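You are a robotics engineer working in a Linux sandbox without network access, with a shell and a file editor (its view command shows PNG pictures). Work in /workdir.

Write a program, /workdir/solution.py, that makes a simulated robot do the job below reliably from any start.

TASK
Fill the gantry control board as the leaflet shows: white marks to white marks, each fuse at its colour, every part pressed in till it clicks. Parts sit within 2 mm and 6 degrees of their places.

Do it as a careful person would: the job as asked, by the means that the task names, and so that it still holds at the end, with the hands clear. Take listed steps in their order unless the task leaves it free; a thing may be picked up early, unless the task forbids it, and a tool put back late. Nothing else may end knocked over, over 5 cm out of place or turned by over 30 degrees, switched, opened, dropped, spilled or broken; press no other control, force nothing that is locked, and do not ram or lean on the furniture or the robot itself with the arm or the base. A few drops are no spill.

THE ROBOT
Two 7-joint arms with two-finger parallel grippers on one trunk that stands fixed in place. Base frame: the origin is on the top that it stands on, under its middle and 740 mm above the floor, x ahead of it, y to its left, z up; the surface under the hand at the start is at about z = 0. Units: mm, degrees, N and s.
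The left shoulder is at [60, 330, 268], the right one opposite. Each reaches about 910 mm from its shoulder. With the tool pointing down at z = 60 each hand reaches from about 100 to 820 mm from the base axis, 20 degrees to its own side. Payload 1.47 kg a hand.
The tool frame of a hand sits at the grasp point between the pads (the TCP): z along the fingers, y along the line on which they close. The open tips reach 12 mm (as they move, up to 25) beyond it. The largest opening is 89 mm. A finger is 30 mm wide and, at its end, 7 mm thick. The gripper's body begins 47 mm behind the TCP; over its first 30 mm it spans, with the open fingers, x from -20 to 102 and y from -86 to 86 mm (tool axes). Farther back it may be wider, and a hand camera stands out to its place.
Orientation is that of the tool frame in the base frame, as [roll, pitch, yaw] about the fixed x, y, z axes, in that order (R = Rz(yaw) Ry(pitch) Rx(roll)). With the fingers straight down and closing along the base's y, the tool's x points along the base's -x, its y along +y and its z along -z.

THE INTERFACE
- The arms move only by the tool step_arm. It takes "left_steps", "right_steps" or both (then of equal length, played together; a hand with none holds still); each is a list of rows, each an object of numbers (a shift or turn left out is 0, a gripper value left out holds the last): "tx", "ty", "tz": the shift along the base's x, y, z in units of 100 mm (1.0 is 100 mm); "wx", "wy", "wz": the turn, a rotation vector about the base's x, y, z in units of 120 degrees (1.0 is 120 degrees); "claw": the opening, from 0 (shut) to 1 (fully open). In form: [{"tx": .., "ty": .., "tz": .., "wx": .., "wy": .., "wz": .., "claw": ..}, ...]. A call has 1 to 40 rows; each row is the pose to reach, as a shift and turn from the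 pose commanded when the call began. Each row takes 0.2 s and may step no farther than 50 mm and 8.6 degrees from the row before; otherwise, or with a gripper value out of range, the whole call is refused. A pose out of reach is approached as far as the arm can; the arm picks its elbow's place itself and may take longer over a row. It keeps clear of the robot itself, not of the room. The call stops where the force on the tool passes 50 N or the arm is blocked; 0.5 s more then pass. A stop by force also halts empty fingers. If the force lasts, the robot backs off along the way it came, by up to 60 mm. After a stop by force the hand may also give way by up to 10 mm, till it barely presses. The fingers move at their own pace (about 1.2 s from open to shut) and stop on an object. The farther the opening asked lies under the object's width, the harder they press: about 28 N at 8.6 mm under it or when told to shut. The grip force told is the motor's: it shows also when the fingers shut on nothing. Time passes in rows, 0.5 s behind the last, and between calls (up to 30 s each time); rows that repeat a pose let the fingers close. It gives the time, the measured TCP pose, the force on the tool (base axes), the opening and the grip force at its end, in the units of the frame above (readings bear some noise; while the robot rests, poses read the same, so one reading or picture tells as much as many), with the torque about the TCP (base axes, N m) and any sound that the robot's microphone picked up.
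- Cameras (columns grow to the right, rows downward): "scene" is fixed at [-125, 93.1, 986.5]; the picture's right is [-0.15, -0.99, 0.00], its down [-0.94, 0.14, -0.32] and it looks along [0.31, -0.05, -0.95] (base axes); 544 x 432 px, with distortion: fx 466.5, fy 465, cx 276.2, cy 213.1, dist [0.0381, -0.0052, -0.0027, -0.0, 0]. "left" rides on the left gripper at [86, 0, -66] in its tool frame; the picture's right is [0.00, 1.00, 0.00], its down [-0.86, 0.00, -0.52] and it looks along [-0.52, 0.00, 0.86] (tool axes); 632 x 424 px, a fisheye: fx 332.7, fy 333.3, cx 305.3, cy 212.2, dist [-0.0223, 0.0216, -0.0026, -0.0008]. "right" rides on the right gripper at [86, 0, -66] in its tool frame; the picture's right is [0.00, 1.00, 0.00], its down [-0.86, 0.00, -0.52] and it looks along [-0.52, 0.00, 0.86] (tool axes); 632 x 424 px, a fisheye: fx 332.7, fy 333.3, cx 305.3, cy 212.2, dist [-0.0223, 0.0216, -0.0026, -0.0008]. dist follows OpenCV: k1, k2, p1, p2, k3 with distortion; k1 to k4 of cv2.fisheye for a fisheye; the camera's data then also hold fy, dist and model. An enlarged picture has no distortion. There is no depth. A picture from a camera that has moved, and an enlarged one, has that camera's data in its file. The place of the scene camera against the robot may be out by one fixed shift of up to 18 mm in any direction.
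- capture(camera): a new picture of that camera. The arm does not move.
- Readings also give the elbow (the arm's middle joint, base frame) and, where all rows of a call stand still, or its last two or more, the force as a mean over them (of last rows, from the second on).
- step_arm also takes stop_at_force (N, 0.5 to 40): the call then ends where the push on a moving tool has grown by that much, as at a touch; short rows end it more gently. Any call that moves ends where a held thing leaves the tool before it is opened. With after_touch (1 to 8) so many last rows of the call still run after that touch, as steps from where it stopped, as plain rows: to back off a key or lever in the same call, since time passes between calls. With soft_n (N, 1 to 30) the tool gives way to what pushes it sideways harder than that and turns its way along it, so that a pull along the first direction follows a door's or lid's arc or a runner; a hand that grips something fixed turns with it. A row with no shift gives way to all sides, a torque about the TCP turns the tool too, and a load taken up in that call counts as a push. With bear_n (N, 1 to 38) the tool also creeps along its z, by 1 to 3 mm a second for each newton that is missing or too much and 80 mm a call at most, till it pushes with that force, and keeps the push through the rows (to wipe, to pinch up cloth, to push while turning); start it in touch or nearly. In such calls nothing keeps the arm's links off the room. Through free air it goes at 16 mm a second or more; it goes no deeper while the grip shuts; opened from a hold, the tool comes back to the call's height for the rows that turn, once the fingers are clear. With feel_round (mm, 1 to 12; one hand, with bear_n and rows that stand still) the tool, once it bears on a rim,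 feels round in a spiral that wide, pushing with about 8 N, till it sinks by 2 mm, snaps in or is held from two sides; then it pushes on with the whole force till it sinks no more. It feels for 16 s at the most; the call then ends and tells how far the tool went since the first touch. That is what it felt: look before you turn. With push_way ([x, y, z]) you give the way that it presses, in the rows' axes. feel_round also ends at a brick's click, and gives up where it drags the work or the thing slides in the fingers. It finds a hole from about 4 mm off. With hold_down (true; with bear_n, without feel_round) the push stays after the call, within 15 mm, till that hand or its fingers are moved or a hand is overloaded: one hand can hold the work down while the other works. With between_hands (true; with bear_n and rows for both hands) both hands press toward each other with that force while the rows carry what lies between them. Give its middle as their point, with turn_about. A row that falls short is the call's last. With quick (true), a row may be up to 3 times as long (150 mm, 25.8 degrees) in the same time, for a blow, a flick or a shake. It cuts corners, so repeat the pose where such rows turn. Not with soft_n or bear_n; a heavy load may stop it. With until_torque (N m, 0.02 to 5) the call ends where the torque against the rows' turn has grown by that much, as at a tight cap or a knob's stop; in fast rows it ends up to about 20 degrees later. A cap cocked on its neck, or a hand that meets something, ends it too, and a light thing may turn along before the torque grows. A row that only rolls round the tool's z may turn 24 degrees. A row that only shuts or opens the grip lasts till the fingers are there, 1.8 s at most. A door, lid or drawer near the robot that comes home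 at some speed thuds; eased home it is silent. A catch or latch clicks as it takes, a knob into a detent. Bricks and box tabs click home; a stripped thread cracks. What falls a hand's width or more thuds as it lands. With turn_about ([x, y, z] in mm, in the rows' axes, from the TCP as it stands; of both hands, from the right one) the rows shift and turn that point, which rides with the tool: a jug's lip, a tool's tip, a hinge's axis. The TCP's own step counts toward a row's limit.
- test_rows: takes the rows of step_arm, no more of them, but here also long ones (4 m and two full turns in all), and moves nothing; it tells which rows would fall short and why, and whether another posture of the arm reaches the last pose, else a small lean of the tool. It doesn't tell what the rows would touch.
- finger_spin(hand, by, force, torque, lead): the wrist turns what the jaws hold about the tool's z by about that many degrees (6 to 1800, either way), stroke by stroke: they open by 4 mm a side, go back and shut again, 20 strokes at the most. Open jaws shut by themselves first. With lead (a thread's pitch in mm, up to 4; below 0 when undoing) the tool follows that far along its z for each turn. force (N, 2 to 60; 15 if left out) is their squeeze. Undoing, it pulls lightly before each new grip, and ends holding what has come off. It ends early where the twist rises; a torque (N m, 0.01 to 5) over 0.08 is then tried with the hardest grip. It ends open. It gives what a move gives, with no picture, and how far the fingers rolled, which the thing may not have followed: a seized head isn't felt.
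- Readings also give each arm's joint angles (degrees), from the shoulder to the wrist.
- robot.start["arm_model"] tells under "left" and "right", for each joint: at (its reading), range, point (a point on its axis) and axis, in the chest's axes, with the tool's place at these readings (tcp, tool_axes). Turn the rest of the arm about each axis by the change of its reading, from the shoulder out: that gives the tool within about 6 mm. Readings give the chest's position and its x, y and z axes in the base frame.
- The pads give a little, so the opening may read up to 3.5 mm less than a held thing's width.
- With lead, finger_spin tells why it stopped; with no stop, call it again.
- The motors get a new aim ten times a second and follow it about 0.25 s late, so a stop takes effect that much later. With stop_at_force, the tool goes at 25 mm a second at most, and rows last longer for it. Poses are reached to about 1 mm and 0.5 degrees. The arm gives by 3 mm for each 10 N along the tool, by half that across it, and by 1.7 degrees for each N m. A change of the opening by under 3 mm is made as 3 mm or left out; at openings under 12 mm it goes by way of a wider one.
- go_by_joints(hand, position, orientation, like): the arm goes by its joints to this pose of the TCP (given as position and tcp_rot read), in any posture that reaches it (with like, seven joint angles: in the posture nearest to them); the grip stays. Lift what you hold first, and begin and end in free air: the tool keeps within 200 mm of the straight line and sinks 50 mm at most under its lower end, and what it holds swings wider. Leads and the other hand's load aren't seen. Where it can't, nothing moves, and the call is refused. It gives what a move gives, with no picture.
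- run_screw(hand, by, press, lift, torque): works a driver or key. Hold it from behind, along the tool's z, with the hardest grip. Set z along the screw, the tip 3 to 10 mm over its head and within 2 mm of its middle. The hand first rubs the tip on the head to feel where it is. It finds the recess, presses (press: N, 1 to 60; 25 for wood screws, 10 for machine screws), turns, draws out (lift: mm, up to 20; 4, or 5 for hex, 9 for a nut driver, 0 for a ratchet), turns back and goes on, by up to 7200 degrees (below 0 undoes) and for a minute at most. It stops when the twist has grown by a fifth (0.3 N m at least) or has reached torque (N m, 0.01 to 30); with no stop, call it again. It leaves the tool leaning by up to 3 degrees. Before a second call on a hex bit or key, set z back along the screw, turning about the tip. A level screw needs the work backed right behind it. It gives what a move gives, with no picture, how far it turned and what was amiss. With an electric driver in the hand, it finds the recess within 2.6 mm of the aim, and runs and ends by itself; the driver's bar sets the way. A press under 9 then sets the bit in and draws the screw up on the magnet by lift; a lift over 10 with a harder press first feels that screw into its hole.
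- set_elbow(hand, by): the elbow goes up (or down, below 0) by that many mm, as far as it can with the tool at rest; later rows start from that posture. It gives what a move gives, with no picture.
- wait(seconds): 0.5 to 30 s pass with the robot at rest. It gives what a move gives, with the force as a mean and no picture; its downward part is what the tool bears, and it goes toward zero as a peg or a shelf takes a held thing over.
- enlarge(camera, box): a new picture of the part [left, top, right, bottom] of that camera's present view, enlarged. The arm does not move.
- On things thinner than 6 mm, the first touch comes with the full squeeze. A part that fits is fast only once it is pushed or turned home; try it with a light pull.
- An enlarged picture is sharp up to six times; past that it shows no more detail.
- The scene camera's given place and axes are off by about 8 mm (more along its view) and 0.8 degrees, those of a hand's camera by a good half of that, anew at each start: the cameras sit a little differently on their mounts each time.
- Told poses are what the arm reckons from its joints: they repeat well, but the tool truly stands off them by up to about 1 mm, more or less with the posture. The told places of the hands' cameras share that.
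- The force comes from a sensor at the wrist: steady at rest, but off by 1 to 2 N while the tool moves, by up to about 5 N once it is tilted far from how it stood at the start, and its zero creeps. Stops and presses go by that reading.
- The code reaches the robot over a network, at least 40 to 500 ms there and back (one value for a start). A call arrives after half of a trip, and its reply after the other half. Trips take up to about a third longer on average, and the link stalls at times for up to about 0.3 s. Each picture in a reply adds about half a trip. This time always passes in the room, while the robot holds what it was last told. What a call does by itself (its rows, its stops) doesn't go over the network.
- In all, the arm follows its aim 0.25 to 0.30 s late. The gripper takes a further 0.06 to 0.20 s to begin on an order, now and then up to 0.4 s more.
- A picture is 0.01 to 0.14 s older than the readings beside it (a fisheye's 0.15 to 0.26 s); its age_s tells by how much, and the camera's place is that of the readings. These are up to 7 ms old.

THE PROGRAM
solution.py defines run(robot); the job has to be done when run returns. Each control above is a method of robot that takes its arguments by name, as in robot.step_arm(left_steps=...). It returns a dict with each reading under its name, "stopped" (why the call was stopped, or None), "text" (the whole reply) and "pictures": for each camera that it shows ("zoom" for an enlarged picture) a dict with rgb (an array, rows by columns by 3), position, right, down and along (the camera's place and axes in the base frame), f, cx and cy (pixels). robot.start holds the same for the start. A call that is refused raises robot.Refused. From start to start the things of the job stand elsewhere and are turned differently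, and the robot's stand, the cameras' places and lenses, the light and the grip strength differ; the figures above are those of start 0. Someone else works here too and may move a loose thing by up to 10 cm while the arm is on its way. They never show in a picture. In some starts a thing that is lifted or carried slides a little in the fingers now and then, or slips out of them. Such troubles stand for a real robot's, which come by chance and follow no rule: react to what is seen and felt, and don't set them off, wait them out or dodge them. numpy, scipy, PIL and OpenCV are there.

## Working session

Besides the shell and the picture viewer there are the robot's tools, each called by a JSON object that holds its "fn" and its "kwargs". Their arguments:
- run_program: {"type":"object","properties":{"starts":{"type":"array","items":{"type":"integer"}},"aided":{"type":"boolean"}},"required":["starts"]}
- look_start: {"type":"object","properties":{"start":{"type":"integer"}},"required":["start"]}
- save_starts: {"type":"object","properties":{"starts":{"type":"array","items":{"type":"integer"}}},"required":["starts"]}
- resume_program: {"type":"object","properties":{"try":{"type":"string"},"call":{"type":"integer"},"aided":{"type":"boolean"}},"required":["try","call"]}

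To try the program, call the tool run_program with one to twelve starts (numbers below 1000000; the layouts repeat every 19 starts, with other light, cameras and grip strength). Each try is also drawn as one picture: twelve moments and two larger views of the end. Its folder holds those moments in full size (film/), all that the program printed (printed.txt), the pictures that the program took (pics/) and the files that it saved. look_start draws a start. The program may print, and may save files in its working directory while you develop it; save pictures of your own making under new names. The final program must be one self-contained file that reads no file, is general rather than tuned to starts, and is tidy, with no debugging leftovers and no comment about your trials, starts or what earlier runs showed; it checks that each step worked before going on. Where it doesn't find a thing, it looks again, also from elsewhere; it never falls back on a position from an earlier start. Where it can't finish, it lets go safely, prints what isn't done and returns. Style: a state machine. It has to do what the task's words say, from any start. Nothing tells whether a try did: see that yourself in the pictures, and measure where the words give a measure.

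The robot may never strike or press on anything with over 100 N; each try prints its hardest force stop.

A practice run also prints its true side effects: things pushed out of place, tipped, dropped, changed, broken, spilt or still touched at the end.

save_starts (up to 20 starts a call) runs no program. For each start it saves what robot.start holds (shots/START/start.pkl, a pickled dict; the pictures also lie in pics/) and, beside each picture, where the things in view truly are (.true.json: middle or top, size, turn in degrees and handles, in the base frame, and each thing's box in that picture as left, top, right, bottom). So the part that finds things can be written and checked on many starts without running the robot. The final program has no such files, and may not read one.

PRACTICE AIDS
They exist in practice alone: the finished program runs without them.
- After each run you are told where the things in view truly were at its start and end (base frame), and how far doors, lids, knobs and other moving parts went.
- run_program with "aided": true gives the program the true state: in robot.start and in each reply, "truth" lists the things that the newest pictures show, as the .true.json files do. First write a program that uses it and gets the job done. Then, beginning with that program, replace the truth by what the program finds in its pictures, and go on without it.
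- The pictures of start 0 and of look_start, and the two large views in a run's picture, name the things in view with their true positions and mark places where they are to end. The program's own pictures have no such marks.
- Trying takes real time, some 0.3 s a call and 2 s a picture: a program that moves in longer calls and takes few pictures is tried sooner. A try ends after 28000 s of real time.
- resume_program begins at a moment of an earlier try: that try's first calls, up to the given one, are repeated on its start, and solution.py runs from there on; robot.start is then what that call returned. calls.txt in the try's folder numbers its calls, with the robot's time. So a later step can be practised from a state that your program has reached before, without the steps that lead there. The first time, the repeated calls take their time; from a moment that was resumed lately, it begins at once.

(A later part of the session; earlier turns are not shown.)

```bash
cd /workdir; cat src/h_finding.py
```

```text
# ---------------------------------------------------------- finding things

LEAST_WORTH, SURE_WORTH = 0.22, 0.28
TONE_AXES = np.array([[0.3, 0.3, 0.3], [0.707, -0.707, 0], [0.408, 0.408, -0.816]], np.float32)


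def tones(rgb):
    """Brightness and two colour figures, to which exposure and colour cast only add constants."""
    return np.log(np.asarray(rgb, np.float32) + 10) @ TONE_AXES.T


def tone_of(colour):
    return tones(PALETTE[colour]) - tones(PALETTE['table'])


def shrunk(view, point, half, pixel):
    """The tones of a square round a point, in pixels of this many mm and half of them each
    way, and a mask that is 0 where the view ends or something known stands in front."""
    step, centre = view.scale(point) * pixel, view.project(point)
    grid = centre + step * np.stack(np.meshgrid(*2 * [np.arange(-half, half + 1)]), -1)
    soft = cv2.GaussianBlur(view.rgb, (0, 0), 0.45 * step) if step > 1.5 else view.rgb
    clear = ((grid >= 0) & (grid <= view.size - 1)).all(2).astype(np.float32)
    for outline in view.outlines_before(point):
        cv2.fillConvexPoly(clear, cv2.convexHull(np.round((outline - centre) / step + half).astype(np.int32)), 0)
    return tones(view.sample(soft, grid)), clear


def table_tone(image):
    """The tone of the bare table in a picture's light, from its dull half; as far as that is green, it is the board's."""
    flat, board = image.reshape(-1, 3), tone_of('laminate')
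    dull = np.median(flat[np.argsort(np.linalg.norm(flat[:, 1:], axis=1))[:max(len(flat) // 2, 1)]], axis=0)
    return dull - np.clip(1.5 * dull[1] / board[1] - 0.4, 0, 1) * board


def windows(values, size):
    """Each square piece of an image as one row for each of its channels."""
    return np.lib.stride_tricks.sliding_window_view(values, (size, size), (0, 1)).reshape(-1, size * size)


def tone_agreement(image, clear, drawings, masks):
    """How well the tones of each drawing agree, inside its mask, with each window of an image where that is clear."""
    count, size = drawings.shape[:2]
    drawings, masks = drawings.reshape(count, -1, 3), masks / masks.sum(1, keepdims=True)
    weighted = drawings.transpose(0, 2, 1) * masks[:, None]
    seen, valid = windows(image * clear[..., None], size), np.ones_like(masks[:1]) if clear.all() else windows(clear, size)
    share = valid @ masks.T + 1e-6
    seen_mean = (seen @ masks.T).reshape(-1, 3, count) / share[:, None]
    drawn_mean = (valid @ weighted.reshape(3 * count, -1).T).reshape(-1, count, 3).transpose(0, 2, 1) / share[:, None]
    agreement = seen.reshape(len(seen) // 3, -1) @ weighted.reshape(count, -1).T / share - (seen_mean * drawn_mean).sum(1)
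    seen_spread = np.maximum(windows((image ** 2).sum(2) * clear, size) @ masks.T / share - (seen_mean ** 2).sum(1), 0) + 0.002
    drawn_spread = np.maximum(valid @ ((drawings ** 2).sum(2) * masks).T / share - (drawn_mean ** 2).sum(1), 0) + 1e-4
    scale = np.sqrt(np.sqrt(seen_spread * drawn_spread) * (seen_spread + drawn_spread) / 2)
    return agreement / scale * np.sqrt(np.minimum(share / 0.6, 1))


def edge_ways(images):
    """The direction of the edge at each pixel, as a vector at twice its angle that is short where there is none."""
    down, right = np.gradient(images, axis=(-3, -2))
    across, along, mixed = (np.einsum('...i,...i', *pair) for pair in ((right, right), (down, down), (right, down)))
    return np.stack([across - along, 2 * mixed], -1) / (across + along + 0.035 ** 2)[..., None]


def edge_agreement(image, clear, drawings, masks):
    """The same for the directions of their edges, which hardly depend on what lies behind a part."""
    count, size = drawings.shape[:2]
    seen, drawn = edge_ways(image) * clear[..., None], edge_ways(drawings).reshape(count, -1, 2)
    agreement = windows(seen, size).reshape(-1, 2 * size * size) @ drawn.transpose(0, 2, 1).reshape(count, -1).T
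    lengths = (drawn ** 2).sum(2)
    drawn_spread = np.maximum(windows(clear, size) @ lengths.T, 0.6 * lengths.sum(1))
    return agreement / np.sqrt(drawn_spread * (windows((seen ** 2).sum(2), size) @ masks.T) + 1e-6)


class Likeness:
    """How well drawings of a shape, at poses that share its middle, agree with a view when shifted by up to slack mm."""

    def __init__(self, view, shape, poses, slack, detail):
        middle, pixel = apply(poses[0], shape.middle), shape.span / detail
        half, self.reach = int(detail) + 3, int(np.ceil(slack / pixel))
        self.view, self.centre, self.step = view, view.project(middle), view.scale(middle) * pixel
        image, clear = shrunk(view, middle, half + self.reach, pixel)
        outside = clear > 0
        outside[2:-2, 2:-2] = False
        rim = image[outside] if outside.any() else image[0]
        image, ground = image - table_tone(rim), np.median(rim, axis=0) - table_tone(rim) + tones(PALETTE['table'])
        ground = np.maximum(np.exp(np.linalg.solve(TONE_AXES, ground)) - 10, 0)
        blank = np.tile(np.r_[ground, 0].astype(np.float32), (8 * half + 4, 8 * half + 4, 1))
        drawings, masks = map(np.array, zip(*(self.drawing(shape, pose, blank.copy()) for pose in poses)))
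        self.scores = (tone_agreement(image, clear, drawings, masks) + 2 * edge_agreement(image, clear, drawings, masks)) / 3

    def drawing(self, shape, pose, canvas):
        """The tones of a shape as drawn on a canvas of four times the resolution, and a mask round it."""
        shade = 0.7 + 0.3 * np.maximum(shape.face_normals @ pose[2, :3], -0.5)
        values = np.c_[shape.face_colours * shade[:, None], np.ones(len(shade))].tolist()
        pixels = 4 * (self.view.project(apply(pose, shape.face_corners)) - self.centre) / self.step + (len(canvas) - 1) / 2
        shape.paint(canvas, pixels, apply(inverse(pose), self.view.eye), values)
        canvas = cv2.GaussianBlur(cv2.resize(canvas, None, fx=0.25, fy=0.25, interpolation=cv2.INTER_AREA), (3, 3), 0.55)
        return tones(canvas[..., :3]), np.minimum(cv2.blur(canvas[..., 3], (7, 7)) * 3, 1).ravel()

    def best(self):
        """Each pose's best score, and the pixel where the shape's middle then shows."""
        rows, columns = np.divmod(self.scores.argmax(0), 2 * self.reach + 1)
        return self.scores.max(0), self.centre + self.step * (np.c_[columns, rows] - self.reach)

    def at(self, points):
        """The scores of all poses with the shape's middle at each of these points."""
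        shifts = np.round((self.view.project(points) - self.centre) / self.step).astype(int)
        columns, rows = np.clip(shifts + self.reach, 0, 2 * self.reach).T
        return self.scores[rows * (2 * self.reach + 1) + columns]


def about_middle(shape, rotation, middle):
    """The pose with this rotation that puts a shape's middle at a point."""
    return placed(rotation, middle) @ frame(None, -shape.middle)


def tipped(up):
    """A rotation that turns this direction of a shape upward."""
    return inverse(axes(X if abs(up[0]) < 0.9 else -Z, up))


def best_matches(view, shape, rotations, middle, slack, count, detail=16):
    """The poses that look most like what a view shows near a point; seen from above, they keep its height."""
    scores, pixels = Likeness(view, shape, [about_middle(shape, r, middle) for r in rotations], slack, detail).best()
    chosen = []
    for i in np.argsort(-scores):
        if len(chosen) < count and all(gap(rotations[i], rotations[j])[1] > 25 for j in chosen):
            chosen.append(i)
    if lean(view.eye - middle) < 60:
        places = view.at_height(pixels, middle[2])
    else:
        places = view.eye + unit(view.rays(pixels)) * norm(middle - view.eye)
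    return [(scores[i], about_middle(shape, rotations[i], places[i])) for i in chosen]


def strength_of(image, colour):
    """How much each pixel's tones look like a colour; green counts as far as it is brighter than the board's."""
    relative = image - table_tone(image)
    chroma, wanted = relative[..., 1:], tone_of(colour)[1:]
    if colour == 'black':
        dark = -1.3 * image[..., 0] - 2 * np.maximum(np.linalg.norm(chroma, axis=2) - 0.15, 0)
        return cv2.morphologyEx(dark, cv2.MORPH_CLOSE, np.ones((5, 5)))
    if colour == 'green':
        red, green, blue = np.exp(relative @ np.linalg.inv(TONE_AXES).T).transpose(2, 0, 1)
        return np.clip(4 * (green - np.maximum(red, blue)) - 0.5, 0, 1)
    way = unit(wanted)
    strength = np.clip((chroma @ way - 1.2 * np.abs(chroma @ (-way[1], way[0]))) / (0.6 * norm(wanted)), 0, 1)
    # The processor shows its colour only as a rim.
    return cv2.dilate(strength, np.ones((3, 3))) if colour == 'navy' else strength


def blobs(view, colours, size, least=0.12):
    """The spots of these colours, about this many mm wide, that a view shows: their places a little
    above the table and their strengths, the strongest first. A piece of a line counts as weak."""
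    width = size * view.scale(view.at_height(view.size / 2, 0))
    zoom = min(10.0 / width, 1.0)
    image, width = tones(cv2.resize(view.rgb, None, fx=zoom, fy=zoom, interpolation=cv2.INTER_AREA)), width * zoom
    strength = np.max([strength_of(image, colour) for colour in colours], axis=0).astype(np.float32)
    spot = cv2.GaussianBlur(strength, (0, 0), 0.3 * width) - cv2.GaussianBlur(strength, (0, 0), 0.9 * width)
    rows, columns = np.nonzero((spot == cv2.dilate(spot, np.ones((int(width) | 1,) * 2))) & (spot > least))
    soft = cv2.GaussianBlur(strength, (0, 0), 0.5 * width)
    xx, xy, yy = (cv2.Sobel(soft, -1, 2 - n, n) for n in range(3))
    spot *= np.clip(1.2 - np.hypot(xx - yy, 2 * xy) / np.maximum(-xx - yy, 1e-6), 0.2, 1)
    order = np.argsort(-spot[rows, columns])
    pixels = (np.c_[columns, rows][order] + 0.5) * view.size[0] / image.shape[1] - 0.5
    return zip(view.at_height(pixels, 10), spot[rows, columns][order])


def on_level(pose, sink=0.3):
    """The stiffness for a thing that may only slide and turn on what it stands on."""
    return spring((6, 6, sink), (0.3, 0.3, 8), pose)


def find_flat(views, shape):
    """The pose of a large thing that lies flat on the table, or None."""
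    matches, fits = [], []
    for view in views:
        middle = view.at_height(view.size / 2, shape.middle[2])
        turns = [turn(Z, a) for a in range(0, 360, 10)]
        matches += [(*match, view) for match in best_matches(view, shape, turns, middle, 130, 2, shape.span // 7)]
    for _, pose, view in sorted(matches, key=lambda match: -match[0])[:10]:
        turns = [turn(Z, heading(pose[:3, 0]) + a) for a in range(-10, 11, 2)]
        score, pose = best_matches(view, shape, turns, apply(pose, shape.middle), 20, 1, 40)[0]
        fit = fit_edges([view], shape, pose, on_level(pose, 4), (5, 3, 1.5, 1))
        fits.append((fit.support * score * view.shows(apply(pose, shape.points)).mean(), fit.pose))
    worth, pose = max(fits, key=lambda fit: fit[0], default=(0, None))
    return pose if worth > 0.1 else None


def find_holder(views):
    """The holder's pose from the views of calibrated cameras, or None."""
    pose = find_flat(views, HOLDER)
    if pose is None:
        return None
    pose = shift(*pose[:2, 3]) @ turn(Z, heading(pose[:3, 0]))
    return fit_edges(views, HOLDER, pose, on_level(pose, 0.01), (6, 4, 2)).pose


def find_leaflet(views):
    """The pose of the leaflet, from the long step in brightness along its lower edge; or None."""
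    cell, xs, ys = 3.0, np.arange(300, 760, 3.0), np.arange(-520, 720, 3.0)
    grid = np.stack(np.meshgrid(xs, ys, [0.0], indexing='ij'), -1).reshape(-1, 3)
    total, count = np.zeros((len(xs), len(ys)), np.float32), np.zeros((len(xs), len(ys)), np.float32)
    for view in views:
        image = tones(view.sample(view.smooth, view.project(grid).reshape(len(xs), len(ys), 2)))
        colourful = np.maximum(np.linalg.norm((image - table_tone(image))[..., 1:], axis=2) - 0.25, 0)
        paper = 1.3 * image[..., 0] + 2 * image[..., 2] - 3 * colourful
        seen = cv2.erode(view.shows(grid).reshape(total.shape).astype(np.uint8), np.ones((9, 3)), borderValue=0)
        ahead = np.minimum(np.roll(paper, -1, 0), np.roll(paper, -3, 0))
        total += seen * np.clip(ahead - np.maximum(np.roll(paper, 1, 0), np.roll(paper, 3, 0)), 0, 0.3) / 0.3
        count += seen
    step, yaws, scores = total / np.maximum(count, 1), np.arange(-30, 31), []
    for yaw in yaws:
        kernel = np.zeros((101, 161), np.float32)
        for along in np.arange(-CARD_SIZE[1] / 2 - 24, CARD_SIZE[1] / 2 + 25, cell):
            row, column = np.round(along / cell * level(yaw + 90)[:2]).astype(int) + (50, 80)
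            kernel[row, column] += cell / (CARD_SIZE[1] if abs(along) <= CARD_SIZE[1] / 2 else -60)
        scores.append(cv2.filter2D(step, -1, kernel, borderType=cv2.BORDER_CONSTANT))
    scores, fits = np.array(scores), []
    for _ in range(3):
        yaw, row, column = np.unravel_index(scores.argmax(), scores.shape)
        pose = shift(xs[row], ys[column]) @ turn(Z, yaws[yaw]) @ CARD_IN_LEAFLET
        fit = fit_edges(views, CARD, pose, on_level(pose), (8, 4))
        sides = [edges.match(fit.pose, 3.0)[1][edges.points[:, 0] > 10]
                 for edges in (Edges(view, CARD, fit.pose, 4) for view in views) if len(edges.index)]
        fits.append((scores.max() * np.concatenate([[0], *sides]).mean(), fit.pose @ inverse(CARD_IN_LEAFLET)))
        scores[:, max(row - 12, 0):row + 13] = 0
    worth, pose = max(fits, key=lambda fit: fit[0])
    return pose if worth > 0.15 else None


def hue_agreement(view, kind, pose):
    """Whether a part shows in its own colours and not in others: from 1 to 0."""
    shape, eye = kind.shape, apply(inverse(pose), view.eye)
    facing = (unit(eye - shape.dots) * shape.dot_normals).sum(1) > 0.25
    points = apply(pose, shape.dots)
    own = np.isin(shape.dot_colours, kind.colours) & facing & ~shape.hides(shape.dots, eye) & view.shows(points)
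    if own.sum() < 3 or 'black' in kind.colours:
        return 1.0
    seen = tones(view.sample(view.smooth, view.project(points[own])[None])[0]) - view.table
    wanted = np.array([tone_of(colour) for colour in shape.dot_colours[own]])
    return float(np.clip((np.quantile((unit(seen[:, 1:]) * unit(wanted[:, 1:])).sum(1), 0.6) - 0.5) / 0.3, 0, 1))


def judged(views, kind, fit):
    """A fitted part, with how well its looks and edges agree with the views (0 to 1)."""
    alike = np.mean([Likeness(view, kind.shape, [fit.pose], 0.1, 22).scores.max() for view in views])
    hue = max(hue_agreement(view, kind, fit.pose) for view in views)
    support = fit.support if len(views) == 1 else np.mean(
        [fit_edges([view], kind.shape, fit.pose, spring(0.5, 0.01), (0.8,)).support for view in views])
    return Part(kind, fit.pose, max(alike, 0) * hue * support, support)


def best_of(parts):
    return max(parts, key=lambda part: part.worth, default=None)


def part_at_rest(view, kind, pixel, bench, slack):
    """The part, lying or standing in a usual way, that best explains a view near a pixel; or None."""
    shape, floor, matches = kind.shape, bench.floor(view.at_height(pixel, 12)), []
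    rests = [(up, floor - ((shape.hull - shape.middle) @ up).min()) for up in kind.rests]
    if floor >= HOLDER.high[2]:
        rests.append((Z, floor + shape.middle[2]))
    for up, height in rests:
        rotations = [turn(Z, a) @ tipped(up) for a in range(0, 360, 12)]
        matches += best_matches(view, shape, rotations, view.at_height(pixel, height), slack, 2)
    best = sorted(matches, key=lambda match: -match[0])[:3]
    fits = []
    for score, pose in best:
        if score > max(0.36, best[0][0] - 0.08):
            rotations = [turn(Z, a) @ placed(pose, (0, 0, 0)) for a in range(-9, 10, 3)]
            pose = best_matches(view, shape, rotations, apply(pose, shape.middle), 1.5, 1, 28)[0][1]
            fits.append(fit_edges([view], shape, pose, resting(Part(kind, pose)), (1.4, 0.8, 0.5)))
    return best_of(judged([view], kind, fit) for fit in fits)


SMALL_TURNS = [twist(np.r_[0, 0, 0, angles]) for angles in itertools.product((0, -7, 7), repeat=3)]


@lru_cache(None)
def all_rotations(kind):
    """Rotations that cover each way in which a kind of part may lie."""
    ups = [level(137.5 * i) * np.sqrt(1 - z * z) + z * Z for i, z in enumerate(np.linspace(-0.98, 0.98, 70))]
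    ups = [X, Y, Z, -X, -Y, -Z] + [up for up in ups if np.abs(up).max() < 0.97]
    return [turn(Z, a) @ tipped(up) for up in ups if len(kind.turns) == 1 or up[1] > -0.1 for a in range(0, 360, 20)]


def glimpse(view, kind, middle):
    """The part, turned in any way, that best explains one view from above near a point."""
    matches = best_matches(view, kind.shape, all_rotations(kind), middle, 0.7 * kind.shape.span, 4, 13)
    poses = [best_matches(view, kind.shape, [placed(pose, (0, 0, 0)) @ small for small in SMALL_TURNS],
                          apply(pose, kind.shape.middle), 2, 1, 22)[0][1] for _, pose in matches]
    return best_of(judged([view], kind, fit_edges([view], kind.shape, pose, spring(3, 6), (1.4, 0.8, 0.5))) for pose in poses)


def poses_seen(views, kind, rotations, middle, slack, count, detail=13):
    """Of these rotations, those in which a part near a point would look most like what the views show, as poses."""
    shape, chosen = kind.shape, []
    steps = np.arange(-int(slack * detail / shape.span), slack * detail / shape.span) * shape.span / detail
    offsets = np.array([offset for offset in itertools.product(steps, repeat=3) if norm(offset) < slack])
    poses = [about_middle(shape, rotation, middle) for rotation in rotations]
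    scores = sum(Likeness(view, shape, poses, slack, detail).at(middle + offsets) for view in views) / len(views)
    scores -= 0.02 * (offsets ** 2).sum(1, keepdims=True) / slack ** 2
    for i in np.argsort(-scores.max(0))[:20 * count]:
        if len(chosen) < count and all(kind.angle_between(poses[i], other) > 25 for other in chosen):
            chosen.append(moved(poses[i], offsets[scores[:, i].argmax()]))
    return chosen


def sharpened(views, kind, pose):
    """A pose near this one that looks more like what the views show."""
    return poses_seen(views, kind, [pose @ small for small in SMALL_TURNS], apply(pose, kind.shape.middle), 4, 1, 22)[0]


def stripe_scores(view, pose, rolls):
    """How well the capacitor's sleeve shows its stripe after each of these rolls (in steps
    of 3 degrees): from 2 where it plainly does to -2 where it does not; 0 where that side is hidden."""
    normals = np.array([level(a) for a in range(0, 360, 3)])[:, None]
    points = apply(pose, 9.1 * normals + np.arange(2, 30)[:, None] * Z)
    seen = (unit(view.eye - points) * (normals @ pose[:3, :3].T)).sum(2) > 0.25
    seen &= view.shows(points.reshape(-1, 3)).reshape(seen.shape)
    red, _, blue = np.log(view.sample(view.smooth, view.project(points)) + 10).transpose(2, 0, 1)

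    def evidence(values, valid):
        return (np.clip(values, -1, 1) * valid).sum(1) / np.maximum(valid.sum(1), 10)

    pale = evidence(np.minimum((blue - red + 0.25) / 0.1, (blue - 3.8) / 0.3), seen)
    step, both = np.roll(blue, -1, 0) - np.roll(blue, 1, 0), np.roll(seen, -1, 0) & np.roll(seen, 1, 0)
    rising, falling = (evidence((way * step - 0.22) / 0.22, both) for way in (1, -1))
    inside = (np.asarray(rolls)[:, None] + np.arange(STRIPE[0], STRIPE[1] + 1, 3)) // 3 % 120
    broken = np.maximum(np.maximum(rising, falling), 0)[inside[:, 3:-3]].max(1)
    return pale[inside].mean(1) + (rising[inside[:, 0]] + falling[inside[:, -1]]) / 2 - broken


def rolled(views, part, stiffness, expected=None):
    """A round part turned about its axis as its stripe, or else its pins, show it. A pose
    that it is expected to have settles what the views leave open."""
    rolls = np.arange(-180, 180, 3)
    scores = sum(stripe_scores(view, part.pose, rolls) for view in views)
    if expected is not None:
        scores += 0.6 * np.exp(-(wrap(rolls - heading(part.pose[:3, :3].T @ expected[:3, 0])) / 20) ** 2)
    best = scores.argmax()
    likely = [turn(Z, roll) for roll in rolls[(scores > scores[best] - 0.1) & ((rolls - rolls[best]) % 15 == 0)]]
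    fits = [fit_edges(views, part.kind.shape, part.pose @ roll, turned_stiffness(stiffness, roll), (0.9, 0.5)) for roll in likely]
    return judged(views, part.kind, max(fits, key=lambda fit: fit.support))


def measure(views, kind, middle, bench):
    """The part near a point, from close views of it; or None. One that nearly lies flat is taken to do so."""
    def fitted(pose, stiffness, reaches=(1.6, 0.9, 0.5)):
        part = judged(views, kind, fit_edges(views, kind.shape, pose, stiffness, reaches))
        return replace(part, worth=part.worth * np.exp(-(max(bench.sunk_in(part) - 2, 0) / 5) ** 2))

    def finished(part):
        up = part.pose[2, :3]
        nearest = max((X, Y, Z, -X, -Y, -Z, unit(up * (1, 1, 0)) * kind.round), key=lambda way: way @ up)
        if nearest @ up > 0.99:
            pose = about_middle(kind.shape, part.pose @ turn(np.cross(nearest, up), np.degrees(np.arccos(min(nearest @ up, 1)))), part.middle)
            flat = fitted(pose, resting(Part(kind, pose)))
            part = flat if flat.worth > part.worth - 0.04 else part
        return rolled(views, part, loose_in_roll(part, spring(1, 0.3))) if kind.round else part

    best = best_of(fitted(sharpened(views, kind, pose), spring(4, 15), (1.8, 1.2, 0.8, 0.5))
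                   for pose in poses_seen(views, kind, all_rotations(kind), middle, 15, 8))
    best = best_of([best, fitted(sharpened(views, kind, best.pose), spring(2, 5))])
    twins = sorted((fitted(best.pose @ twin, spring(2, 5)) for twin in [np.eye(4), *kind.twins]), key=lambda part: -part.worth)
    best = best_of(map(finished, twins[:1 + kind.round]))
    return best if best.worth > SURE_WORTH else None


def followed(view, part, stiffness, rotations, slack):
    """A part fitted anew near its expected pose, from which it may have turned by one of these rotations."""
    shape, fits = part.kind.shape, []
    matches = best_matches(view, shape, [rotation @ placed(part.pose, (0, 0, 0)) for rotation in rotations], part.middle, slack, 2, 26)
    for pose in [part.pose] + [pose for _, pose in matches]:
        fits.append(fit_edges([view], shape, pose, stiffness, (1.6, 0.9, 0.5)))

    def likelihood(found):
        astray = (found.middle - part.middle) @ part.pose[:3, :3]
        turned = part.kind.angle_between(found.pose, part.pose) > 25
        return found.worth * np.exp(-astray @ stiffness[:3, :3] @ astray / 50) * (0.88 if turned else 1.0)

    best = max((judged([view], part.kind, fit) for fit in fits), key=likelihood)
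    best.pose = min((best.pose @ turn(Z, a) for a in part.kind.turns), key=lambda pose: gap(pose, part.pose)[1])
    return rolled([view], best, stiffness, part.pose) if part.kind.round else best


def in_fingers(view, part, tool, play):
    """A held part fitted anew; play is how far it may have turned unnoticed. It is taken
    to sit as before, unless the view plainly shows that it has slid or turned."""
    shape, ray, closing = part.kind.shape, unit(part.middle - view.eye), tool[:3, 1]

    def stiffness(turning):
        return loose_in_roll(part, spring((1.2, 0.4, 1.2), (0.2, turning, 0.2), inverse(tool) @ part.pose))

    def fitted(pose, turning):
        return judged([view], part.kind, fit_edges([view], shape, pose, stiffness(turning), (1.6, 0.9, 0.5)))

    def slid(angles):
        rotations = [turn(closing, a) @ placed(part.pose, (0, 0, 0)) for a in angles]
        for _, pose in best_matches(view, shape, rotations, part.middle, 8, 2, 26):
            across = np.cross(apply(pose, shape.middle) - view.eye, closing)
            slide = across @ (view.eye - part.middle) / (across @ tool[:3, 2])
            yield about_middle(shape, pose, part.middle + slide * tool[:3, 2])

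    def preferred(old, poses, turning, gain, more_support):
        new = max((fitted(pose, turning) for pose in poses), key=lambda found: found.worth)
        return new if new.worth > gain * old.worth and new.support > old.support + more_support else old

    # Along the line of sight the old place is the surer one.
    best = fitted(part.pose, play)
    best.pose = moved(best.pose, -0.8 * ((best.middle - part.middle) @ ray) * ray)
    best = preferred(best, slid([0]), play, 1.06, -0.01)
    if best.support < 0.72:
        ways = [d * ray for d in (-10, -5, 5, 10)] + [d * tool[:3, 2] for d in (-3, 3, 6)]
        best = preferred(best, [*slid(range(-40, 41, 5)), *(moved(best.pose, way) for way in ways)], 3, 1.15, 0.08)
    return rolled([view], best, stiffness(play), part.pose) if part.kind.round else best


def righted(view, part):
    """A twin of a fitted part if the view plainly shows it that way round, else the part itself."""
    def fitted(pose):
        stiffness = loose_in_roll(part, spring(1, 1))
        found = judged([view], part.kind, fit_edges([view], part.kind.shape, pose, stiffness, (1.6, 0.9, 0.5)))
        return rolled([view], found, stiffness) if part.kind.round else found

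    twin = best_of(fitted(part.pose @ twin) for twin in part.kind.twins)
    return twin if twin.worth > 1.2 * part.worth + 0.05 and twin.support > max(part.support, 0.6) else part


def loose_in_roll(part, stiffness):
    """The stiffness with a round part left free to turn about its axis."""
    if part.kind.round:
        stiffness[5, :] = stiffness[:, 5] = 0
        stiffness[5, 5] = 1 / 20 ** 2
    return stiffness


def resting(part):
    """The stiffness for a part at rest."""
    return loose_in_roll(part, on_level(part.pose, 0.5))


def spots_of(view, kind, others):
    """The spots in a view that have the colour of a kind of part and are none of these others."""
    return [(spot, strength) for spot, strength in blobs(view, kind.colours, 1.1 * kind.shape.span)
            if view.shows(spot + 0.7 * kind.shape.span * np.array([0 * Z, X, Y, -X, -Y])) @ (2, 1, 1, 1, 1) >= 5
            and all(norm((spot - other.middle)[:2]) > 12 for other in others)]


def find_parts(view, kinds, bench):
    """The parts of these kinds that a view seems to show. A black part's spot takes in its shadow."""
    parts = [part_at_rest(view, kind, view.project(spot), bench, (0.7 if 'black' in kind.colours else 0.45) * kind.shape.span)
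             for kind in kinds for spot, _ in spots_of(view, kind, bench.seated.values())[:18]]
    return [part for part in parts if part and part.worth > LEAST_WORTH]


def distinct(parts):
    """Of sightings that overlap, only the best."""
    kept = []
    for part in sorted(parts, key=lambda part: -part.worth):
        if all(norm((part.middle - other.middle)[:2]) > 0.42 * (part.kind.shape.span + other.kind.shape.span) for other in kept):
            kept.append(part)
    return kept


def board_in(view, board):
    """A fit of the board in one view, from a guess of its pose that may be some centimetres off."""
    fits = [fit_edges([view], BOARD, board, spring(2, 0.5), (1.5, 0.8, 0.5))]
    turns, middle = [turn(Z, heading(board[:3, 0]) + a) for a in (-2, 0, 2)], apply(board, COARSE_BOARD.middle)
    for height in (0, -7, 7, -14, 14):
        if fits[-1].support < 0.65:
            _, guess = best_matches(view, COARSE_BOARD, turns, middle + height * Z, 22, 1, 44)[0]
            guess = fit_edges([view], BOARD, guess, spring(6, 0.7), (6, 5, 4, 3, 2)).pose
            fits.append(fit_edges([view], BOARD, guess, spring(2, 0.5), (1.5, 0.8, 0.5)))
    return max(fits, key=lambda fit: fit.support)


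def calibrate(views, board):
    """The board's pose and each camera's error on its mount, from views of the board (with their
    hands) whose cameras stand as told. Each arm may also misjudge its own place a little."""
    def unpack(values):
        return shift(*values[:2]) @ turn(Z, values[2]), dict(zip(HANDS, values[3:].reshape(2, 9)))

    def misfits(values):
        pose, errors = unpack(values)
        apart = [untwist(inverse(moved(told, errors[hand][6:]) @ twist(errors[hand]) @ seen) @ pose)
                 for hand, told, seen in sights]
        return np.r_[(np.array(apart) / np.repeat((0.25, 0.12), 3)).ravel(),
                     values[3:] / np.tile((5, 5, 9, 0.5, 0.5, 0.5, 0.7, 0.7, 0.1), 2)]

    cameras, values = [view.camera for _, view in views], np.r_[board[:2, 3], heading(board[:3, 0]), np.zeros(18)]
    for _ in range(3):
        (board, errors), sights = unpack(values), []
        for (hand, view), told in zip(views, cameras):
            view.camera = moved(told, errors[hand][6:]) @ twist(errors[hand])
            fit = board_in(view, board)
            if fit.support > 0.45:
                sights.append((hand, told, inverse(view.camera) @ fit.pose))
        if any(sum(sight[0] == hand for sight in sights) < 2 for hand in HANDS):
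            raise Trouble('the cameras do not see the board well')
        values = least_squares(misfits, values, loss='soft_l1').x
    board, errors = unpack(values)
    return board, {hand: twist(errors[hand]) for hand in HANDS}
```

```bash
cd /workdir; cat dev/show.py dev/t_lean.py dev/t_drop.py; cat src/c_kit.py
```

```text
from lib import *
def view_of(l): return View(l['picture'],l.get('camera',told_camera(l['picture'])),[(finger_shape(l['reading'][l['hand']+'_gripper_width']),tool_of(l))])
if __name__=='__main__':
    L=load(sys.argv[1]); I=eval(sys.argv[2]); I=[I] if isinstance(I,int) else list(I); ims=[]
    for i in I:
        l=L[i]; v=view_of(l); im=(255*(v.rgb/255.)**.7).astype('u1')
        for n,p0,p1,w in l.get('fits',[])[-1:] if len(sys.argv)<5 else []: im=draw(v,kind_of(n).shape,p1,im)
        ims.append(im)
    size=int(sys.argv[3]) if len(sys.argv)>3 else 400
    mont(ims,min(len(ims),1600//size),size,'/workdir/viz/a.png',[f'{i} {L[i]["tag"][0]} {L[i]["hand"]}' for i in I])
"""replay measure on the inspect views of a run: t_lean.py RUN first_index kind"""
from show import *
src=open('/workdir/dev/spy.py').read(); exec(src[src.index('def freeze('):src.index('SNAPS = {}')])
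def bench_at(run,n):
    S=pickle.load(open(glob.glob(f'/workdir/runs/{run}*')[0]+'/states.pkl','rb')); s=[s for s in S if s['n']<n][-1]; st=thaw(s['state'],{}); return Bench(**st['bench']),st
if __name__=='__main__':
    run=sys.argv[1]; L=load(run); i=int(sys.argv[2]); b,st=bench_at(run,L[i]['n']); V=[view_of(L[i]),view_of(L[i+1])]; kind=st['job']['socket'].kind
    m=max([p for p in b.loose if p.kind is kind] or [p for p in b.doubtful if p.kind is kind],key=lambda p:p.worth).middle
    r=measure(V,kind,m,b); print(r.middle,r.pose[2,:3],r.worth,r.support)
    body=np.array([0,0,6.45]); out=[r]
    for ax in (X,):
        f=r.pose@frame(None,body)@turn(ax,180)@frame(None,-body); q=judged(V,kind,fit_edges(V,kind.shape,f,spring(2,6))); print(q.middle,q.pose[2,:3],q.worth,q.support); out.append(q)
    ims=[(255*(v.rgb/255.)**.7).astype('u1') for v in V]
    mont(ims+[draw(v,kind.shape,p.pose,im.copy()) for p in out for v,im in zip(V,ims)],3,520,'/workdir/viz/a.png')
"""t_drop.py 'indices' 'expr' : measure on the drop dataset"""
import os; os.environ['OMP_NUM_THREADS']=os.environ['OPENBLAS_NUM_THREADS']='1'
from dset import *
cv2.setNumThreads(1)
def error(d,p):
    t=d['truth']; e=norm(p.middle-t['centre']); tilt=abs(lean(p.pose[:3,2])-t['tilt']); x=-p.pose[:3,1]
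    yaw=0 if abs(x[2])>0.9 else min(abs(wrap(heading(x)-t['yaw']+a)) for a in p.kind.turns)
    return e,tilt,yaw
def right(d,p): 
    e,tilt,yaw=error(d,p); return e<3 and tilt<9 and (yaw<12 or p.kind.round and yaw<40)
def one(a):
    i,expr=a; d=D[i]; b,kind,W,V=setup(d); guess=d['guess']; t0=time.process_time()
    p=eval(expr,globals(),locals()); dt=time.process_time()-t0
    return i,p and (p.pose,p.worth,p.support),dt
D=pickle.load(open('/tmp/drops.pkl','rb'))
if __name__=='__main__':
    import multiprocessing as mp
    I=list(eval(sys.argv[1])); R=mp.Pool(2).map(one,[(i,sys.argv[2]) for i in I],1); n=[0,0,0]
    for i,r,dt in R:
        d=D[i]; kind=next(k for k in KINDS if k.name==d['kind']); p=r and Part(kind,*r); ok=bool(p) and right(d,p); n[0 if ok else 1 if p else 2]+=1
        if not ok or len(sys.argv)>3: print(i,d['kind'],'tilt',d['truth']['tilt'],'z',d['truth']['centre'][2],'OK' if ok else 'WRONG' if p else 'none',p and (np.round(error(d,p),1),round(p.worth,2),round(p.support,2)))
    print('right/wrong/none',n,'time',np.mean([r[2] for r in R])); pickle.dump(R,open('/tmp/R.pkl','wb'))


# ----------------------------------------------------------------- the kit
# A part's frame has its origin where it bears on its socket and, once it is
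# seated, the board's axes. The board's frame lies on the table under its middle.

@dataclass(frozen=True)
class Hold:
    """Two opposite faces to grip: the axis across them, how far apart they are,
    their middle and their half sizes. A spare hold only serves to move the part."""
    axis: int
    width: float
    middle: tuple
    half: tuple
    spare: bool = False

    @property
    def points(self):
        grid = np.array(list(itertools.product(np.linspace(-0.92, 0.92, 12), repeat=2)))
        return self.middle + np.insert(grid, self.axis, 0, axis=1) * self.half

    @property
    def area(self):
        return 4 * np.delete(self.half, self.axis).prod()


@dataclass(eq=False)
class Kind:
    """Rests are the directions that usually point up, twins the motions after which
    a part looks much the same, and turns the ways round in which it may be seated."""
    name: str
    shape: Shape
    colours: tuple
    holds: list
    rests: list
    twins: list
    grip_depth: float
    turns: tuple = (0,)
    round: bool = False

    def angle_between(self, first, second):
        """How far two poses are turned from each other, but for what makes no difference."""
        if self.round:
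            return lean(first[:3, :3].T @ second[:3, 2])
        return min(gap(first @ turn(Z, a), second)[1] for a in self.turns)


def turns_about(point, rotations):
    return [shift(*point) @ rotation @ inverse(shift(*point)) for rotation in rotations]


HALF_TURNS = [turn(axis, 180) for axis in (X, Y, Z)]
CUBE_TURNS = [frame(rotation) for rotation in Rotation.create_group('O').as_matrix() if np.trace(rotation) < 2.5]


def processor_kind():
    shape = Shape().box('navy', about(50), about(22.1), (2.5, 4)).mark('white', (-24.35, -20.85), about(11.8), 4)
    for y in (-7.65, 7.65):
        shape.mark('pins', about(39), about(1, y), 4, outlined=()).bump(about(39), about(1, y), (4, 5.3))
    shape.box('metal', about(26, -1), about(12), (4, 12.9), radius=0.5)
    shape.box('metal', (18.4, 24.7), about(7.7), (4, 7.6), radius=0.8)
    for y in (-7.65, 7.65):
        shape.box('black', about(40.6), about(2.5, y), (0, 2.5)).box('gold', about(39), about(0.7, y), (-6, 0))
    holds = [Hold(1, 12, (-1, 0, 8.5), (13, 0, 4.4)), Hold(0, 26, (-1, 0, 10.5), (0, 6, 2.4), True),
             Hold(1, 22.1, (0, 0, 2), (25, 0, 2), True), Hold(0, 50, (0, 0, 2), (0, 11, 2), True),
             Hold(2, 18.9, (-1, 0, 3.45), (13, 6, 0), True)]
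    return Kind('processor', shape.finish(), ('navy',), holds, [Z], [turn(Z, 180), *turns_about((-1, 0, 0), HALF_TURNS[2:])], 6.8)


def driver_kind():
    shape = Shape().box('purple', about(23), about(20.2), (2.45, 4)).mark('white', (-10.7, -7.4), about(11.7), 4)
    for y in (-7.6, 7.6):
        shape.mark('pins', about(18.9), about(1, y), 4, outlined=()).bump(about(18.9), about(1, y), (4, 5.3))
    shape.box('blue', about(13.8, 1.5), about(12.25), (4, 6.5)).mark('shadow', about(13.8, 1.5), about(12), 6.5, outlined=())
    for y in (np.arange(5) - 2) * 2.77:
        shape.box('blue', about(13.8, 1.5), about(1.17, y), (6.5, 16.8), foot=False)
        for side in (-1, 1):
            if side * y < 5:
                shape.mark('shadow', about(13.8, 1.5), y + 0.585 * side, (6.5, 16.8), side, outlined=())
    for y in (-7.6, 7.6):
        shape.box('black', about(20.3), about(2.5, y), (0, 2.45)).box('gold', about(18.9), about(0.7, y), (-6, 0))
    holds = [Hold(1, 12.25, (1.5, 0, 10.4), (6.9, 0, 6.4)), Hold(0, 13.8, (1.5, 0, 10.4), (0, 6.1, 6.4)),
             Hold(1, 20.2, (0, 0, 2), (11.5, 0, 2), True), Hold(0, 23, (0, 0, 2), (0, 10, 2), True),
             Hold(2, 22.8, (1.5, 0, 5.4), (6.9, 6.1, 0), True)]
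    twins = [turn(Z, a) for a in (90, 180, 270)] + turns_about((1.5, 0, 0), HALF_TURNS[2:])
    return Kind('driver', shape.finish(0.8), ('purple', 'blue'), holds, [Z], twins, 10.0)


def terminal_kind():
    shape = Shape().box('green', about(13), about(22), (0, 15.9), radius=0.7)
    shape.mark('white', (-5.87, -3.73), about(19.2), 15.9).mark('white', -6.5, about(19.2), (10.6, 15), -1)
    for y in (np.arange(4) - 1.5) * 5.08:
        shape.mark('black', (3.04, 5.6), about(3.75, y), 15.9).mark('black', 6.5, about(3.75, y), (4, 11.05))
        shape.patch('white', [1.72 * level(a) + (-1.5, y, 15.9) for a in range(0, 360, 45)], Z, outlined=range(8))
    shape.prism('green', [(-3.3, -9), (1, -9), (3.5, -6.5), (3.5, 6.5), (1, 9), (-3.3, 9)], -8, 0)
    holds = [Hold(1, 22, (0, 0, 8), (6.5, 0, 8)), Hold(0, 13, (0, 0, 8), (0, 11, 8)),
             Hold(2, 23.9, (0, 0, 3.95), (3.4, 9, 0), True)]
    return Kind('terminal block', shape.finish(0.8), ('green',), holds, [Z, X, -X], turns_about((0, 0, 8), HALF_TURNS), 11.0)


STRIPE = (-126, -54)


def capacitor_kind():
    shape = Shape().cylinder('brown', 18, (0, 32), sides=36, radius=1.8)
    stripe = [9.12 * level(a) for a in np.linspace(*STRIPE, 7)]
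    for i, (a, b) in enumerate(zip(stripe, stripe[1:])):
        shape.patch('white', [a + 0.3 * Z, b + 0.3 * Z, b + 30.4 * Z, a + 30.4 * Z], unit(a + b),
                    outlined={0: (3,), 5: (1,)}.get(i, ()))
    shape.patch('metal', [7.25 * level(a) + 32 * Z for a in range(0, 360, 12)], Z, outlined=range(30))
    shape.cylinder('metal', 3.0, (-7, 0), (0, 4), sides=8).cylinder('metal', 1.8, (-7, 0), (0, -4), sides=8)
    holds = [Hold(1, 18, (0, 0, 15.5), (3, 0, 15.5)), Hold(2, 39, (0, 0, 12.5), (4, 4, 0), True)]
    rests = [level(a) for a in range(0, 360, 45)]
    return Kind('capacitor', shape.finish(0.8), ('brown',), holds, rests, turns_about((0, 0, 16), [turn(Y, 180)]), 17.0, round=True)


def fuse_kind(colour):
    shape = Shape().box(colour, about(19), about(5.4), (0, 12.9), radius=0.5)
    for x in (-4.75, 4.75):
        shape.box('metal', about(5.4, x), about(0.7), (-6.95, 0))
    holds = [Hold(0, 19, (0, 0, 6.5), (0, 2.7, 6.4)), Hold(1, 5.4, (0, 0, 6.5), (9.5, 0, 6.4)),
             Hold(2, 19.85, (0, 0, 3), (7.5, 2.7, 0), True)]
    twins = turns_about((0, 0, 6.45), [turn(Y, 180)])
    return Kind(colour + ' fuse', shape.finish(0.6), (colour,), holds, [Y, X, -Z], twins, 8.0, turns=(0, 180))


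def relay_kind():
    shape = Shape().box('black', about(27), about(27), (0, 25), radius=1.2).mark('white', (-11.9, -8.1), about(20.2), 25)
    shape.mark('print', (0, 4), about(20), 25, outlined=())
    for y in (-8.45, 8.45):
        shape.box('pins', about(6.3), about(0.8, y), (-10, 0))
    shape.box('pins', about(0.8, 8.45), about(6.3), (-10, 0)).box('pins', about(6.3, -8.5), about(0.8), (-10, 0))
    holds = [Hold(1, 27, (0, 0, 12.5), (13.5, 0, 12.5)), Hold(0, 27, (0, 0, 12.5), (0, 13.5, 12.5)),
             Hold(2, 35, (0, 0, 7.5), (9, 9, 0), True)]
    return Kind('relay', shape.finish(), ('black',), holds, [Z], turns_about((0, 0, 12.5), CUBE_TURNS), 15.0)


PROCESSOR, DRIVER, TERMINAL, CAPACITOR, RELAY = (
    make() for make in (processor_kind, driver_kind, terminal_kind, capacitor_kind, relay_kind))
YELLOW_FUSE, BLUE_FUSE, RED_FUSE = (fuse_kind(colour) for colour in ('yellow', 'blue', 'red'))
KINDS = [PROCESSOR, DRIVER, TERMINAL, CAPACITOR, YELLOW_FUSE, BLUE_FUSE, RED_FUSE, RELAY]
BOARD_TOP = 12.0


@dataclass(eq=False)
class Socket:
    name: str
    kind: Kind
    place: tuple
    size: tuple
    colour: str
    mark: tuple

    @property
    def seat(self):
        return shift(*self.place, BOARD_TOP + self.size[2])


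# In the order of the leaflet's steps. A mark is its colour, offset and size.
SOCKETS = [
    Socket('PROCESSOR', PROCESSOR, (22, -98), (46, 21, 8), 'black', ('white', (-27.6, 0), (3.55, 21.2))),
    *(Socket('DRIVER ' + name, DRIVER, (6, y), (25, 21, 8), 'black', ('white', (-17, 0), (3.55, 21.2)))
      for name, y in zip('XYZ', (85, 37, -11))),
    *(Socket('MOTOR ' + name, TERMINAL, (56, y), (13, 24, 10), 'green', ('white', (-11, 0), (3.55, 21.2)))
      for name, y in zip('XYZ', (85, 37, -11))),
    Socket('2200 uF', CAPACITOR, (32, -54), (20.8, 20.8, 9), 'white', ('white', (0, -15), (14.4, 3.2))),
    *(Socket(name, kind, (-50, y), (22, 9, 8.6), 'black', (kind.colours[0], (-16.2, 0), (4.5, 14.2)))
      for name, kind, y in (('20 A', YELLOW_FUSE, -74), ('15 A', BLUE_FUSE, -44), ('10 A', RED_FUSE, -14))),
    *(Socket('RELAY ' + name, RELAY, (-48, y), (30, 30, 12), 'white', ('white', (-19.6, 0), (3.55, 21.2)))
      for name, y in zip('AB', (88, 36))),
]


def with_board(shape):
    shape.box('laminate', about(160), about(240), (BOARD_TOP - 1.6, BOARD_TOP + 0.25), foot=False)
    for socket in SOCKETS:
        colour, offset, size = socket.mark
        shape.mark(colour, *(about(s, p + o) for s, p, o in zip(size, socket.place, offset)), BOARD_TOP + 0.25)
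    for socket in SOCKETS:
        (x, y), height = socket.place, (BOARD_TOP, BOARD_TOP + socket.size[2])
        if socket.kind.round:
            shape.cylinder(socket.colour, socket.size[0], height, (x, y), foot=False)
        else:
            shape.box(socket.colour, about(socket.size[0], x), about(socket.size[1], y), height, foot=False)
    return shape


BOARD = with_board(Shape()).finish(1.2)
COARSE_BOARD = with_board(Shape().box('white', about(166), about(251), (0, 4.5), foot=False)).finish(3.0)
BOARD_BOXES = np.vstack([BOARD.boxes[1:], block(about(160), about(240), (0, BOARD_TOP)), COARSE_BOARD.boxes[0],
                         *(block(about(7, x), about(7, y), (0, 8)) for x in (-44, 44) for y in (-122.5, 122.5)),
                         *(block(about(6, x), about(6, y), (0, BOARD_TOP + 3)) for x in (-75, 75) for y in (-115, 115))])
# What the arms keep out of, measured from the board: the wall, and the work of others at both sides.
SURROUNDINGS = np.array([block((405, 600), about(3000), (0, 1500)),
                         block((150, 405), (390, 1500), (0, 270)), block((150, 405), (-1500, -480), (0, 270)),
                         block((-400, 150), (600, 1500), (0, 160)), block((-400, 150), (-1500, -600), (0, 160))])
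HOLDER = Shape().box('pink', about(96), about(132), (0, 16), radius=0.6).finish(3.0)

# The leaflet's frame lies under the middle of its lower edge; the card leans back along x.
CARD_LEAN, CARD_SIZE = 30.0, (306.0, 420.0)
CARD_IN_LEAFLET = turn(Y, CARD_LEAN - 90)
CARD = Shape().box('white', (0, CARD_SIZE[0]), about(CARD_SIZE[1]), (-2, 0)).finish(6.0)
LEAFLET_BOXES = np.vstack([posed(CARD_IN_LEAFLET, block((0, CARD_SIZE[0]), about(CARD_SIZE[1] + 4), (-90, 3))),
                           block((60, 195), about(CARD_SIZE[1] + 4), (0, 80))])
```

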